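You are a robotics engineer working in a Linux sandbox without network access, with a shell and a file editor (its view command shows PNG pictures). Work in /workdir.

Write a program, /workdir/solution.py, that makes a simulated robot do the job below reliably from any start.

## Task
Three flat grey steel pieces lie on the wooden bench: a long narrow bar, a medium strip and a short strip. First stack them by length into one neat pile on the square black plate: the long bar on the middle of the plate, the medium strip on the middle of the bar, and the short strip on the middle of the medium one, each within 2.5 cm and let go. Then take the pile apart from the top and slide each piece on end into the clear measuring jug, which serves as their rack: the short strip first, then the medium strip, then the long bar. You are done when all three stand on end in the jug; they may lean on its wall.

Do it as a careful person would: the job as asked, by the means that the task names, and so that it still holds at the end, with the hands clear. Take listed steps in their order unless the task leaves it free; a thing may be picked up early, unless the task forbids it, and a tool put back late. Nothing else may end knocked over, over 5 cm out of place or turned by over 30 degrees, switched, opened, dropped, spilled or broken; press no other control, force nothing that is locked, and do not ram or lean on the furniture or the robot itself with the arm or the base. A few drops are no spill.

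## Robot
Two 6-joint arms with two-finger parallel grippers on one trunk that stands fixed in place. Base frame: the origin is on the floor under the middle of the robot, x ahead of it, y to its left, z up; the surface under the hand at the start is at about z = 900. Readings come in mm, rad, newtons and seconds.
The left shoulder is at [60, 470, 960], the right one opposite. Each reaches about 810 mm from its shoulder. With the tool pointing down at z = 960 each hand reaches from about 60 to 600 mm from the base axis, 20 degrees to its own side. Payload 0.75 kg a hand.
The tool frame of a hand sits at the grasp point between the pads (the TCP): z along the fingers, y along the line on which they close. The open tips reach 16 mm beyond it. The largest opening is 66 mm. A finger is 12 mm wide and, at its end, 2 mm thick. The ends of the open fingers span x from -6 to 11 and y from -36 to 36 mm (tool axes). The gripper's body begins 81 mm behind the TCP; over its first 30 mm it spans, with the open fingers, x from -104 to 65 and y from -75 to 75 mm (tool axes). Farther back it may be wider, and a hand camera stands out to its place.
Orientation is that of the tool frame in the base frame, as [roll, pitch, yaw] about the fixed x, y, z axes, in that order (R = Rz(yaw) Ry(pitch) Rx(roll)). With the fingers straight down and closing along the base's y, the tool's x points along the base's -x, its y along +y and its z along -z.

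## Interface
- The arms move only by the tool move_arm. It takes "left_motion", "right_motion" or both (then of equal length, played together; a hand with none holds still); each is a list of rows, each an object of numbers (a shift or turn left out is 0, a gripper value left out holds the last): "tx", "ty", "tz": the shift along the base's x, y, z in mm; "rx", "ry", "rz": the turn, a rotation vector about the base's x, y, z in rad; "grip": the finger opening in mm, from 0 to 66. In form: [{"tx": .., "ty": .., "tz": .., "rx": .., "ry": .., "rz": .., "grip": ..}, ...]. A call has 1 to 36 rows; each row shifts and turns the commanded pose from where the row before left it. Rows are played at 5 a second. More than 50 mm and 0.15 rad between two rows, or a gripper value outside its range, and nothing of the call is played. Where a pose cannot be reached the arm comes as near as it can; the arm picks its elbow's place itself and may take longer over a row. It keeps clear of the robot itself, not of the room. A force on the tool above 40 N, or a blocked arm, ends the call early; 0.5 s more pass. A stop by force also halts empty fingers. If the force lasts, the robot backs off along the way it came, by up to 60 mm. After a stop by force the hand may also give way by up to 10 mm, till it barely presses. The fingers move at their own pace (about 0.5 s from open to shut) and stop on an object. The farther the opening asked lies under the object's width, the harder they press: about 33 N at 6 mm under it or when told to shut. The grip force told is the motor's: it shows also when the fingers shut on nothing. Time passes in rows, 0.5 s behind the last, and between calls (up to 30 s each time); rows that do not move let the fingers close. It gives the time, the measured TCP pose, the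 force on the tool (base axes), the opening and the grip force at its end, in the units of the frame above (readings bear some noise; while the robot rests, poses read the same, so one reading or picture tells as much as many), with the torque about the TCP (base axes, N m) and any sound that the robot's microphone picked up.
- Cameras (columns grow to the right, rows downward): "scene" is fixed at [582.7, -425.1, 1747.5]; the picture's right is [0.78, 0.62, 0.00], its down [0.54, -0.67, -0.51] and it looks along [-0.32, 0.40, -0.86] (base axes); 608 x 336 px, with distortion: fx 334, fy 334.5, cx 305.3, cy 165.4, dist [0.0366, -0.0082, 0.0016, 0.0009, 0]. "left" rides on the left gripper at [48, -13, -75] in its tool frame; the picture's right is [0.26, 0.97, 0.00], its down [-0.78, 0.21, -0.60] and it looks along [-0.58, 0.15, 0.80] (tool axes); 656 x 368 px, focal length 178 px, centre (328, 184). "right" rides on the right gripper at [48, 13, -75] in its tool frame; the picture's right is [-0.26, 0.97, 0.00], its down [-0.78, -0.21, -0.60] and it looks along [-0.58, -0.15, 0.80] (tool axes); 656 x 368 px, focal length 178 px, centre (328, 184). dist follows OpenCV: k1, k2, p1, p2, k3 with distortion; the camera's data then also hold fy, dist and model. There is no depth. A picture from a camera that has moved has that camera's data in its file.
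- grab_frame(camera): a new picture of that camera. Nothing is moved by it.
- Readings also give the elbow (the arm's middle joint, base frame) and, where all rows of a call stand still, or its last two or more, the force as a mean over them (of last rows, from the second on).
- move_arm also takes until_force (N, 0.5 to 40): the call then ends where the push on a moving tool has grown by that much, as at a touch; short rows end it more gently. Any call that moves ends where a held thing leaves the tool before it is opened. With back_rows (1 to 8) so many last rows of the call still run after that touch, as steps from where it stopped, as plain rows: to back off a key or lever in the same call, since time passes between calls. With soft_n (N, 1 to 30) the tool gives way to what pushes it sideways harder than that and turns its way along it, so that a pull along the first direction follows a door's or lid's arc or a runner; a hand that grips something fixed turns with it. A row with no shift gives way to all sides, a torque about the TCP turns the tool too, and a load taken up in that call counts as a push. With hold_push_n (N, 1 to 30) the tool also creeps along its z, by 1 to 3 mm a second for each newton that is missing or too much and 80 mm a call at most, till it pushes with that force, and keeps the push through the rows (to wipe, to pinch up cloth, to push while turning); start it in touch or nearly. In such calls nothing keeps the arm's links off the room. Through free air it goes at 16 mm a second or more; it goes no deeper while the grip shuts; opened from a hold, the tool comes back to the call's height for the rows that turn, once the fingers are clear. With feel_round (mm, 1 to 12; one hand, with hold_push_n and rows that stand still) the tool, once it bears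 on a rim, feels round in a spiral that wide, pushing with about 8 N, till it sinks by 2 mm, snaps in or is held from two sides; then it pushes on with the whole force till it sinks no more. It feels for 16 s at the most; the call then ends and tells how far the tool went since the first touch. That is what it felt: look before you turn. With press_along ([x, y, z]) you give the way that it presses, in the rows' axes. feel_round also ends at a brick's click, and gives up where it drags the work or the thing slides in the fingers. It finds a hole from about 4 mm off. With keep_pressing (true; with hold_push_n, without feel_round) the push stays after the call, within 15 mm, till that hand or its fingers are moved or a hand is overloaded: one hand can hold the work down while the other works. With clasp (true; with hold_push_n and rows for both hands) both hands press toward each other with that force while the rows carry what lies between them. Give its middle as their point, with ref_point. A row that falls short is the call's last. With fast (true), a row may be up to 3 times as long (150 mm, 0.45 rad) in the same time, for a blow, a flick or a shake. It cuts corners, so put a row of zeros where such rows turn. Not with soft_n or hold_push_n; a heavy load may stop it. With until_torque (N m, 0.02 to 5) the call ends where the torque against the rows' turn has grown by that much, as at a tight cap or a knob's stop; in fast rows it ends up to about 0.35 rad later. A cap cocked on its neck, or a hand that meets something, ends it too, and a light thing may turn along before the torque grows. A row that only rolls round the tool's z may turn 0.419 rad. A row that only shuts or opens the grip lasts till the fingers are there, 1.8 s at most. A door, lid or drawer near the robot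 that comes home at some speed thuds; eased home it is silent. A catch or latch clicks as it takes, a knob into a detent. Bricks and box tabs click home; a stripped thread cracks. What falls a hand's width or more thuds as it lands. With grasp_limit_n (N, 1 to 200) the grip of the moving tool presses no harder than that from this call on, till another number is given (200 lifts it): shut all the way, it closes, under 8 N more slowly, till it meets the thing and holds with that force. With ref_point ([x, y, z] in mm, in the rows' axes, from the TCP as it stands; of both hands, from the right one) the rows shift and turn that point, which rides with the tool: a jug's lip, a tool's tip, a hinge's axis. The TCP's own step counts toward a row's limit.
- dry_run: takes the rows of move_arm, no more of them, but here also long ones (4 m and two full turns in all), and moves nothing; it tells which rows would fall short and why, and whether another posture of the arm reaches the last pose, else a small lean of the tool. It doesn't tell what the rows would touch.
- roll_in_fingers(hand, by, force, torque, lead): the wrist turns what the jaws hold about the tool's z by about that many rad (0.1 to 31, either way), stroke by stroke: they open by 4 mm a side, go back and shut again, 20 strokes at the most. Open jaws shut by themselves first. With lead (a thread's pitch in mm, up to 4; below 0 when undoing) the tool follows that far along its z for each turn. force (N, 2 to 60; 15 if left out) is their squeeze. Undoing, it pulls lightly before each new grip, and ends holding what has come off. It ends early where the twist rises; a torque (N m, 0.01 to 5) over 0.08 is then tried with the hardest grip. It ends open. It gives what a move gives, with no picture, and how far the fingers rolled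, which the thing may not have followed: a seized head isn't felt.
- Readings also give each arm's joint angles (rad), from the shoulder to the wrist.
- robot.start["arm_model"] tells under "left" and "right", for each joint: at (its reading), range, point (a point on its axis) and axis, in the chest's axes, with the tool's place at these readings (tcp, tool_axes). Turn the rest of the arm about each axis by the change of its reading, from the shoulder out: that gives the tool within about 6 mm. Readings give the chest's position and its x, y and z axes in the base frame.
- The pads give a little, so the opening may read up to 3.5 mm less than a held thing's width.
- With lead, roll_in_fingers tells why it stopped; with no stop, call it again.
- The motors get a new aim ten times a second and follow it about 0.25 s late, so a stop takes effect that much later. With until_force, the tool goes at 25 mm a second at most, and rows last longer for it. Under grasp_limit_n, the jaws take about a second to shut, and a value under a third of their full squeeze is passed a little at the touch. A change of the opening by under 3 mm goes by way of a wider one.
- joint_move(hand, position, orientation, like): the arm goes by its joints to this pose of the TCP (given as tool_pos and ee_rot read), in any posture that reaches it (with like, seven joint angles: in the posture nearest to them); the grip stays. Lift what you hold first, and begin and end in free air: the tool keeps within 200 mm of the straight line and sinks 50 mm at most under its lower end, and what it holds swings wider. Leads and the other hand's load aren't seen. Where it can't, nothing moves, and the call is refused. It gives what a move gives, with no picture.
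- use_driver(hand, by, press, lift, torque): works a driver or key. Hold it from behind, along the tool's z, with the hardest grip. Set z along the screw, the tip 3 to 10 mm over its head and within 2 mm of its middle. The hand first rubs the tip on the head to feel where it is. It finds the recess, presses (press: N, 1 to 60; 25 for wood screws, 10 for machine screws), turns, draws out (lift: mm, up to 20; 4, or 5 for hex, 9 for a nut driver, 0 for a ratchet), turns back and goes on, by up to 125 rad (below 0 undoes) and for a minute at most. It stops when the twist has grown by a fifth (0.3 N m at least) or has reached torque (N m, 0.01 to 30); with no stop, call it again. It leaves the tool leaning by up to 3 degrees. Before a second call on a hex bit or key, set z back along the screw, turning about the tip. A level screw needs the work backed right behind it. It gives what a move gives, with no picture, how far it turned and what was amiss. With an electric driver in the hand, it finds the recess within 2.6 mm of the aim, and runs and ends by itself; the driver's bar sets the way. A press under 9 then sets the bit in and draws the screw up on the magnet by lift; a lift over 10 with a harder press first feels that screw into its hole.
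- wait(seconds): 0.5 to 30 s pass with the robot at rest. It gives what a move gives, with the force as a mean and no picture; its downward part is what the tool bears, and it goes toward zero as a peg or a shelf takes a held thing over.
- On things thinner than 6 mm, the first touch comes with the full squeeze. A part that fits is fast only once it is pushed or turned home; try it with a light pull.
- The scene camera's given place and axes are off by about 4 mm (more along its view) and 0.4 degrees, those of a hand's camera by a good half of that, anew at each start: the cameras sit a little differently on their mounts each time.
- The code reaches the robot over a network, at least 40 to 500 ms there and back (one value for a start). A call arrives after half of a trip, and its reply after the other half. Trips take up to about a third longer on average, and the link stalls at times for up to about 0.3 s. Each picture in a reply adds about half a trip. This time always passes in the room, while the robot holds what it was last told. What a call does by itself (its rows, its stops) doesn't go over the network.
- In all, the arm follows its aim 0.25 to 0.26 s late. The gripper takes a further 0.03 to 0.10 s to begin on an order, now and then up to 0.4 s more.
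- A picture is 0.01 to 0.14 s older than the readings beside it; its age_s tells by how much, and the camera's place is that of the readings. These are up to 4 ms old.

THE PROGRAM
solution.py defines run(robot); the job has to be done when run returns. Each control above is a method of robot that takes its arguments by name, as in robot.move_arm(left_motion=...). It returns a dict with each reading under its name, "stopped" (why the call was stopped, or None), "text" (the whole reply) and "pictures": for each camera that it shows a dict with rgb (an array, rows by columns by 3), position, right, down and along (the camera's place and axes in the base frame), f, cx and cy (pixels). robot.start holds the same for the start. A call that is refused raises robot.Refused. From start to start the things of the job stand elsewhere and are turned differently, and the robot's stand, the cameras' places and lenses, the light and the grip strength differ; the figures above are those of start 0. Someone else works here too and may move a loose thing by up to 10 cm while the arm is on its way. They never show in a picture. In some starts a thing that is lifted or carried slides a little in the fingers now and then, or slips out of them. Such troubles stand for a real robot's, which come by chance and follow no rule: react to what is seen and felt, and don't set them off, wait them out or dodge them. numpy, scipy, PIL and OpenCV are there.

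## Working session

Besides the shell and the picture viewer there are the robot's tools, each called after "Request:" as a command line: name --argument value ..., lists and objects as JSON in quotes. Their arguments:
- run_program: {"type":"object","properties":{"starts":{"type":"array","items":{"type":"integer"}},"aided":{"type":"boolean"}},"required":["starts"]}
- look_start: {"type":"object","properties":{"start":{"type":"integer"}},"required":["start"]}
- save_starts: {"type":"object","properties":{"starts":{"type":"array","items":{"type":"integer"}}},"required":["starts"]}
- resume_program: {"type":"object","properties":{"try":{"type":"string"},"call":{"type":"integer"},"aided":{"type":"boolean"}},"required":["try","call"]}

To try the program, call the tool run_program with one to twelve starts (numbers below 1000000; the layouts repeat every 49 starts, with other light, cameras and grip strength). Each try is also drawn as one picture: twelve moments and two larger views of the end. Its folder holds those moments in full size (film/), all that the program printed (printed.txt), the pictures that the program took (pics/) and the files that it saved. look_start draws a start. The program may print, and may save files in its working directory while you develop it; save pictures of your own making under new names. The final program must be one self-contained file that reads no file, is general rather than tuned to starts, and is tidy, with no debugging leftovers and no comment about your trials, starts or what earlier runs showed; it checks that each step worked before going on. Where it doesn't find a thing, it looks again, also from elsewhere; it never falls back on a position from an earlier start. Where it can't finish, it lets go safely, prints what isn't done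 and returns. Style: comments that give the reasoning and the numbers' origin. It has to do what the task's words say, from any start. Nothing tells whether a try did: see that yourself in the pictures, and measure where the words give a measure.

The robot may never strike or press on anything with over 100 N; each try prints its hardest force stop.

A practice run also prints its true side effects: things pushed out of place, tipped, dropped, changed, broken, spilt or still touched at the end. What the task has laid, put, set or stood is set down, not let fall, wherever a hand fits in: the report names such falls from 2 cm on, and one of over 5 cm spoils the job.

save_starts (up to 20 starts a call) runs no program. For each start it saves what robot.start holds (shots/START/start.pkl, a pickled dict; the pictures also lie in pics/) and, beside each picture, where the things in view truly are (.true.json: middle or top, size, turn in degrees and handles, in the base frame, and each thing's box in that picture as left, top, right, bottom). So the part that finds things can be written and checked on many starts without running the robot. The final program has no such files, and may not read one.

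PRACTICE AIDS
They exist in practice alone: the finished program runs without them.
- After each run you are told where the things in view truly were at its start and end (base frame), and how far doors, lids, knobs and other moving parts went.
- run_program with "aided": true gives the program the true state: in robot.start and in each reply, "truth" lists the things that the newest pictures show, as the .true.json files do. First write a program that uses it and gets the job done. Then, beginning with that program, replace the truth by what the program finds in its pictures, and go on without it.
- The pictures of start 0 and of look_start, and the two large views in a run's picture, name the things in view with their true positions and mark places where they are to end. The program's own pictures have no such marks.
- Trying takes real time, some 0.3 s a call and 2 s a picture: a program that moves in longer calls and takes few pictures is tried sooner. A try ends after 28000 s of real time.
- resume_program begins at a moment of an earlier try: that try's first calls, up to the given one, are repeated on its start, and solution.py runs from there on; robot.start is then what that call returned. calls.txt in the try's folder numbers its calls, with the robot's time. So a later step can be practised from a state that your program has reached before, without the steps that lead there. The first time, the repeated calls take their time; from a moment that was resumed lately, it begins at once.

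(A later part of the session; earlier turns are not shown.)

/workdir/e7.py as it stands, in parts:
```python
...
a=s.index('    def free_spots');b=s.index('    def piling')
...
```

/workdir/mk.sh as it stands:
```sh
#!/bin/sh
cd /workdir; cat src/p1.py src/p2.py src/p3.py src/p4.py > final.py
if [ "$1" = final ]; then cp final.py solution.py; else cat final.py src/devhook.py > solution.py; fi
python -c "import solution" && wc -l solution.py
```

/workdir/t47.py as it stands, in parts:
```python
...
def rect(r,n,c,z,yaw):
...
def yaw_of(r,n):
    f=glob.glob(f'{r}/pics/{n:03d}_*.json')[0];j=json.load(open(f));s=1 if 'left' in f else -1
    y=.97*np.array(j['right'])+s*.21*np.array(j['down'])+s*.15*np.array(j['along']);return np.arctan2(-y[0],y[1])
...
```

```bash
cd /workdir && export OMP_NUM_THREADS=1 && mkdir -p bak/c15push && cp src/p3.py src/p4.py bak/c15push/ && cp bak/c15a/p[1-4].py src/ && ./mk.sh final && cmp solution.py bak/c15a/final_055.py && echo identical; grep -nE "open\(|truth|pickle|_log|import " solution.py; timeout 40 python t44.py 'runs/056_start6[12][013-9]' ; timeout 60 python t46.py 'runs/056*' "{612:(390,-14,180,381,156),613:(406,40,-18,349,274),614:(319,-73,-4,507,43),615:(493,69,136,437,227),616:(393,-82,-3,504,105),617:(518,59,-70,425,291),618:(513,51,-107,473,224),619:(415,-55,8,463,188),620:(525,-123,27,492,48),621:(373,60,118,517,220),622:(471,-23,-122,549,218),623:(468,-28,-13,504,220)}"
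```

```text
2353 solution.py
identical
13:import contextlib
15:import cv2
16:import numpy as np
17:from scipy.optimize import least_squares
18:from scipy.spatial.transform import Rotation
612 script could not pick the pictures IndexError('list index out of range')
613 offsets mm (bar, medium, short) [1.1, 1.4, 1.4]
614 offsets mm (bar, medium, short) [0.6, 2.3, 3.1]
615 offsets mm (bar, medium, short) [2.6, 9.3, 24.8]
616 offsets mm (bar, medium, short) [1.9, 3.3, 18.2]
617 offsets mm (bar, medium, short) [1.2, 1.3, 2.3]
618 offsets mm (bar, medium, short) [4.3, 0.6, 1.2]
619 offsets mm (bar, medium, short) [4.3, 1.6, 0.8]
620 offsets mm (bar, medium, short) [6.5, 18.4, 'not measured']
621 offsets mm (bar, medium, short) [2.1, 1.7, 6.1]
622 offsets mm (bar, medium, short) [1.8, 1.7, 0.7]
623 offsets mm (bar, medium, short) [4.6, 5.7, 3.7]
```

Request:
run_program --starts '[624,625,626]'

```text
start 624: the program ran to its end; ended at 598 s after 558 calls; force stops 0; side effects: none; picture: runs/059_start624/film.png
truly, at the start (base frame, mm): sawn flat bar middle [544.0, -322.0, 905.0], turned 180.0 degrees; scaly cover plate middle [403.0, -167.0, 903.0], turned 111.0 degrees; long butt strip middle [512.0, -389.0, 904.0], turned 180.0 degrees; short butt strip middle [381.0, 199.0, 904.0], turned 180.0 degrees; jug top [453.0, 16.0, 904.0], turned 19.0 degrees; vice jaw middle [305.0, 770.0, 970.0], slid to -0.0 (shut 0.0, open 80.0); vice screw bar middle [230.0, 770.0, 946.0], turned to -0.0 degrees (shut 0.0, open 200.0)
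truly, at the end (base frame, mm): sawn flat bar middle [466.0, 8.0, 1002.0], turned -50.0 degrees; scaly cover plate middle [403.0, -167.0, 903.0], turned 111.0 degrees; long butt strip middle [460.0, 12.0, 971.0], turned -48.0 degrees; short butt strip middle [473.0, -3.0, 963.0], turned -48.0 degrees
truly, parts that move: vice jaw slides from 0 (shut) to 80 (open) mm: -0 at the start, -0 to -0 on the way, -0 at the end; vice screw bar turns from 0 (shut) to 200 (open) degrees: -0 at the start, -0 to -0 on the way, -0 at the end; right fitting bench drawer slides from 0 (shut) to 415 (open) mm: 0 at the start, 0 to 0 on the way, 0 at the end; left fitting bench drawer slides from 0 (shut) to 415 (open) mm: 0 at the start, 0 to 0 on the way, 0 at the end
Trying again: the short strip has slipped out of the fingers.
Done: the pile was built, and all three pieces stand in the jug.

start 625: the program ran to its end; ended at 686 s after 610 calls; force stops 2, the hardest at 40 N; side effects: none; picture: runs/059_start625/film.png
truly, at the start (base frame, mm): sawn flat bar middle [555.0, -193.0, 905.0], turned 180.0 degrees; scaly cover plate middle [441.0, -89.0, 903.0], turned -90.0 degrees; long butt strip middle [518.0, -383.0, 904.0], turned 180.0 degrees; short butt strip middle [409.0, 235.0, 904.0], turned 180.0 degrees; water jug middle [486.0, 86.0, 972.0], turned -176.0 degrees
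truly, at the end (base frame, mm): sawn flat bar middle [513.0, 74.0, 1001.0], turned -46.0 degrees; scaly cover plate middle [441.0, -89.0, 903.0], turned -90.0 degrees; long butt strip middle [509.0, 81.0, 971.0], turned -47.0 degrees
truly, parts that move: vice jaw slides from 0 (shut) to 80 (open) mm: -0 at the start, -0 to -0 on the way, -0 at the end; vice screw bar turns from 0 (shut) to 200 (open) degrees: -0 at the start, -0 to -0 on the way, -0 at the end; left fitting bench drawer slides from 0 (shut) to 415 (open) mm: 0 at the start, 0 to 0 on the way, 0 at the end
Trying again: the long bar has moved from between the fingers.
Trying again: the long bar does not lie where it was put.
Trying again: the medium strip has slipped out of the fingers.
Trying again: the medium strip has slipped out of the fingers.
Done: the pile was built, and all three pieces stand in the jug.

start 626: the program ran to its end; ended at 686 s after 522 calls; force stops 0; side effects: none; picture: runs/059_start626/film.png
truly, at the start (base frame, mm): sawn flat bar middle [437.0, -369.0, 905.0], turned 180.0 degrees; scaly cover plate middle [450.0, -218.0, 903.0], turned -151.0 degrees; long butt strip middle [370.0, -435.0, 904.0], turned 180.0 degrees; short butt strip middle [406.0, 189.0, 904.0], turned 180.0 degrees; jug top [366.0, 25.0, 904.0], turned 35.0 degrees; water jug middle [378.0, 33.0, 972.0], turned 35.0 degrees; right fitting bench drawer middle [498.0, -179.0, 778.0], slid to 0.0 (shut 0.0, open 415.0)
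truly, at the end (base frame, mm): sawn flat bar middle [366.0, 41.0, 1001.0], turned 83.0 degrees; scaly cover plate middle [450.0, -218.0, 903.0], turned -151.0 degrees; long butt strip middle [368.0, 33.0, 971.0], turned 83.0 degrees; short butt strip middle [369.0, 48.0, 961.0], turned -96.0 degrees; jug top [366.0, 26.0, 904.0], turned 35.0 degrees
truly, parts that move: right fitting bench drawer slides from 0 (shut) to 415 (open) mm: 0 at the start, 0 to 0 on the way, 0 at the end; left fitting bench drawer slides from 0 (shut) to 415 (open) mm: 0 at the start, 0 to 0 on the way, 0 at the end; vice jaw slides from 0 (shut) to 80 (open) mm: -0 at the start, -0 to -0 on the way, -0 at the end; vice screw bar turns from 0 (shut) to 200 (open) degrees: -0 at the start, -0 to -0 on the way, -0 at the end
Trying again: the right hand cannot get to its place.
Done: the pile was built, and all three pieces stand in the jug.
```

```bash
cd /workdir && export OMP_NUM_THREADS=1 && rm -rf chk && mkdir chk && for r in 056_start615 056_start616 056_start620 059_start624 059_start625 059_start626; do ln -s ../runs/$r chk/$r; done; timeout 30 python t44.py 'chk/*'; ln -s ../runs/056_start622 chk/056_start622; timeout 40 python t46.py 'chk/*' "{615:(493,69,136,437,227),616:(393,-82,-3,504,105),620:(525,-123,27,492,48),622:(471,-23,-122,549,218),624:(403,-167,111,466,8),625:(441,-89,-90,513,74),626:(450,-218,-151,366,41)}"; for r in 056_start615 056_start620 059_start625; do ls runs/$r/pics | grep png | sed 's/.png//' | tr '\n' ' '; echo; echo; done
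```

```text
615 offsets mm (bar, medium, short) [2.6, 9.3, 24.8]
616 offsets mm (bar, medium, short) [1.9, 3.3, 18.2]
620 offsets mm (bar, medium, short) [6.5, 18.4, 'not measured']
622 offsets mm (bar, medium, short) [1.8, 1.7, 0.7]
624 offsets mm (bar, medium, short) [3.9, 13.4, 'not measured']
625 offsets mm (bar, medium, short) [12.9, 4.4, 5.1]
626 offsets mm (bar, medium, short) [0.3, 0.9, 4.0]
000_left 000_right 000_scene 009_scene 014_right 019_right 027_left 033_left 042_right 055_right 065_right 080_right 089_left 102_left 111_left 128_left 137_right 150_right 158_right 175_right 183_left 195_left 209_scene 213_left 225_left 233_left 246_left 251_left 263_left 272_left 288_left 291_left 311_left 318_left 320_left 325_scene 326_left 351_left 360_scene 365_left 388_left 394_left 396_left 402_scene 403_left 430_left 440_scene 445_left 465_left 475_scene 479_left 486_right 495_left 517_left 523_left 528_scene 529_left 557_left 567_scene 

000_left 000_right 000_scene 010_scene 015_right 020_right 029_left 034_left 043_right 054_right 062_right 063_scene 067_right 072_right 088_right 093_right 107_right 116_right 117_scene 133_right 142_left 154_left 161_left 190_left 199_right 214_right 221_right 222_scene 238_right 240_right 261_right 269_right 283_right 291_left 304_left 311_left 316_left 321_scene 322_left 350_left 359_scene 363_right 381_right 388_right 402_right 409_left 421_left 427_left 431_left 437_scene 438_left 469_left 478_scene 482_right 501_right 509_right 524_right 532_left 542_left 549_left 554_left 561_scene 562_left 584_left 591_scene 592_left 615_left 622_scene 623_left 647_left 654_scene 655_left 681_left 690_scene 

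000_left 000_right 000_scene 009_scene 014_right 019_right 027_left 033_left 042_right 043_scene 057_right 067_scene 072_right 073_scene 085_right 094_right 095_scene 112_right 119_scene 124_right 128_right 133_right 135_right 147_right 159_scene 163_right 165_right 177_right 191_scene 195_right 200_right 205_right 206_scene 228_right 235_right 255_right 263_left 274_left 282_left 296_left 304_right 318_right 327_right 344_right 352_left 372_left 383_left 385_left 391_scene 392_left 417_left 427_scene 432_left 451_left 457_left 459_left 464_scene 465_left 495_left 505_scene 509_left 528_left 535_left 540_scene 541_left 570_left 578_scene 579_left 605_left 613_scene 614_left 643_left 653_scene 
```

View /workdir/dev/pile0.png

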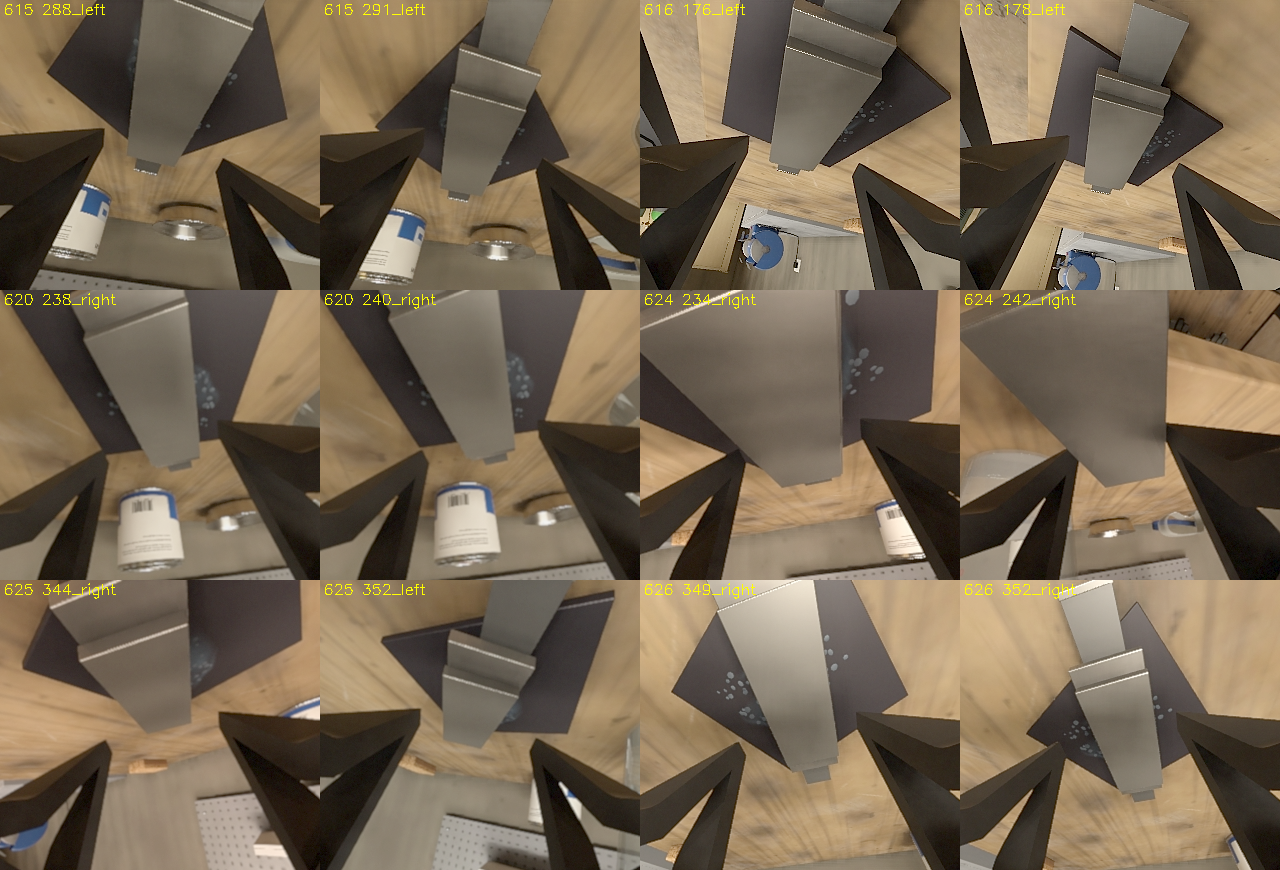

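View /workdir/dev/end.png

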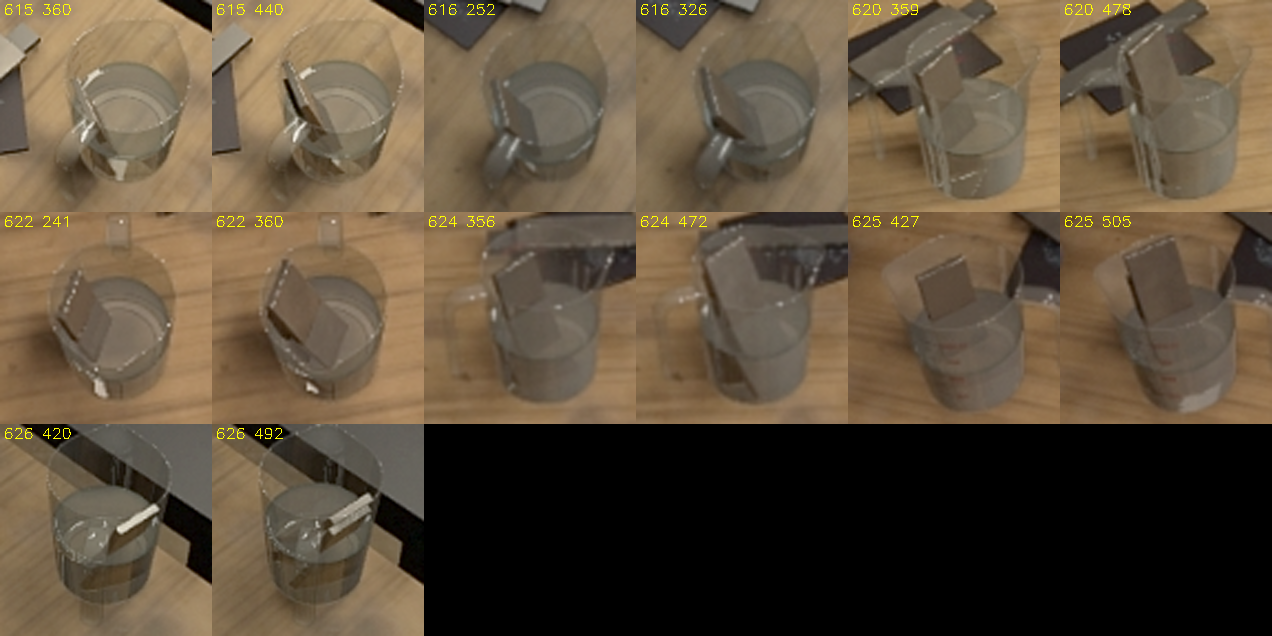

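```bash
cd /workdir && n=$(ls runs/059_start624/pics | grep png | awk -F_ '$1<234' | grep -v scene | tail -1 | cut -c1-3); echo $n; timeout 30 python - <<E
import sys
sys.argv=['x',"[('runs/056_start615',(493,69),[(291,924)])]"]
exec(open('t47.py').read())
rows=[np.hstack([rect(r,n,c,z,yaw_of(r,n)) for z in (924,932)]) for r,c,n in (('runs/056_start615',(493,69),291),('runs/056_start616',(393,-82),178),('runs/056_start620',(525,-123),238),('runs/059_start624',(403,-167),int('$n')))]
cv2.imwrite('dev/a.png',np.vstack(rows))
E
cmp solution.py bak/c15a/final_055.py && echo same; grep -c "slipped" runs/055*/printed.txt runs/056*/printed.txt runs/059*/printed.txt | grep -v ":0"
```

```text
216
same
runs/055_start602/printed.txt:1
runs/056_start612/printed.txt:1
runs/056_start615/printed.txt:2
runs/056_start618/printed.txt:1
runs/056_start622/printed.txt:1
runs/056_start623/printed.txt:2
runs/059_start624/printed.txt:1
runs/059_start625/printed.txt:2
```

View /workdir/dev/a.png

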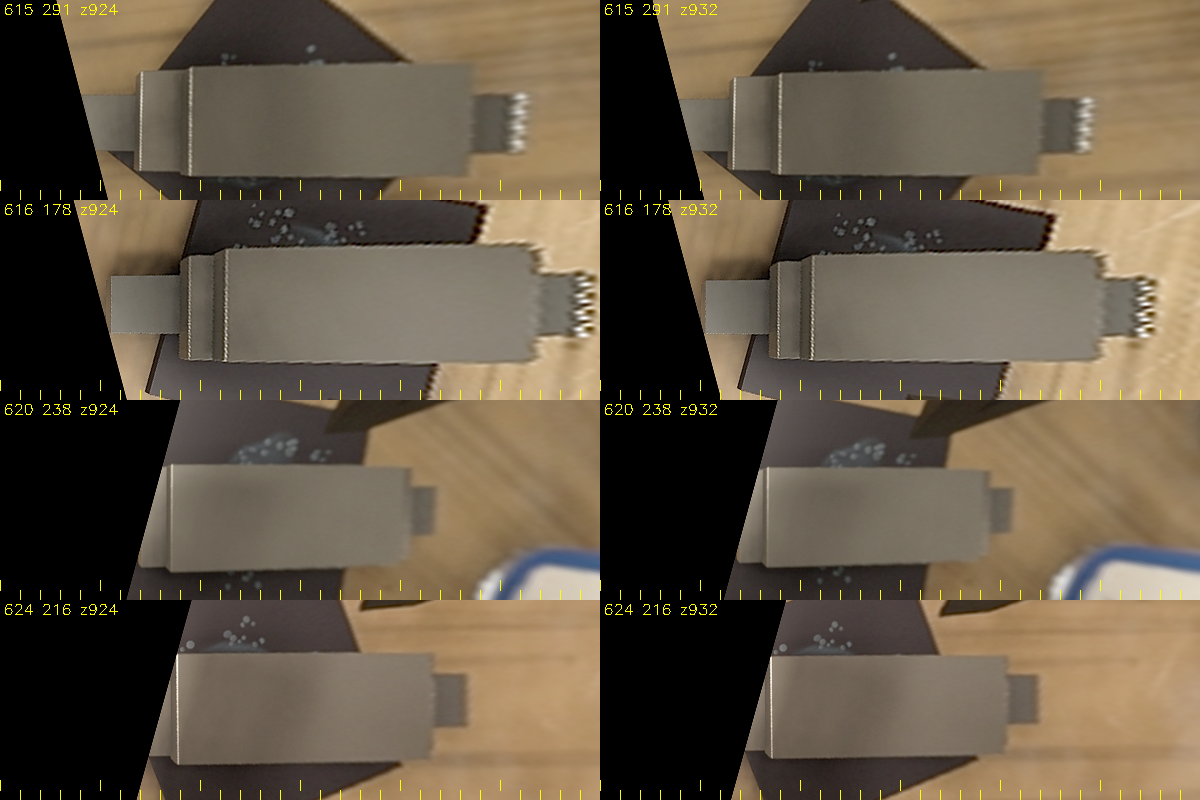

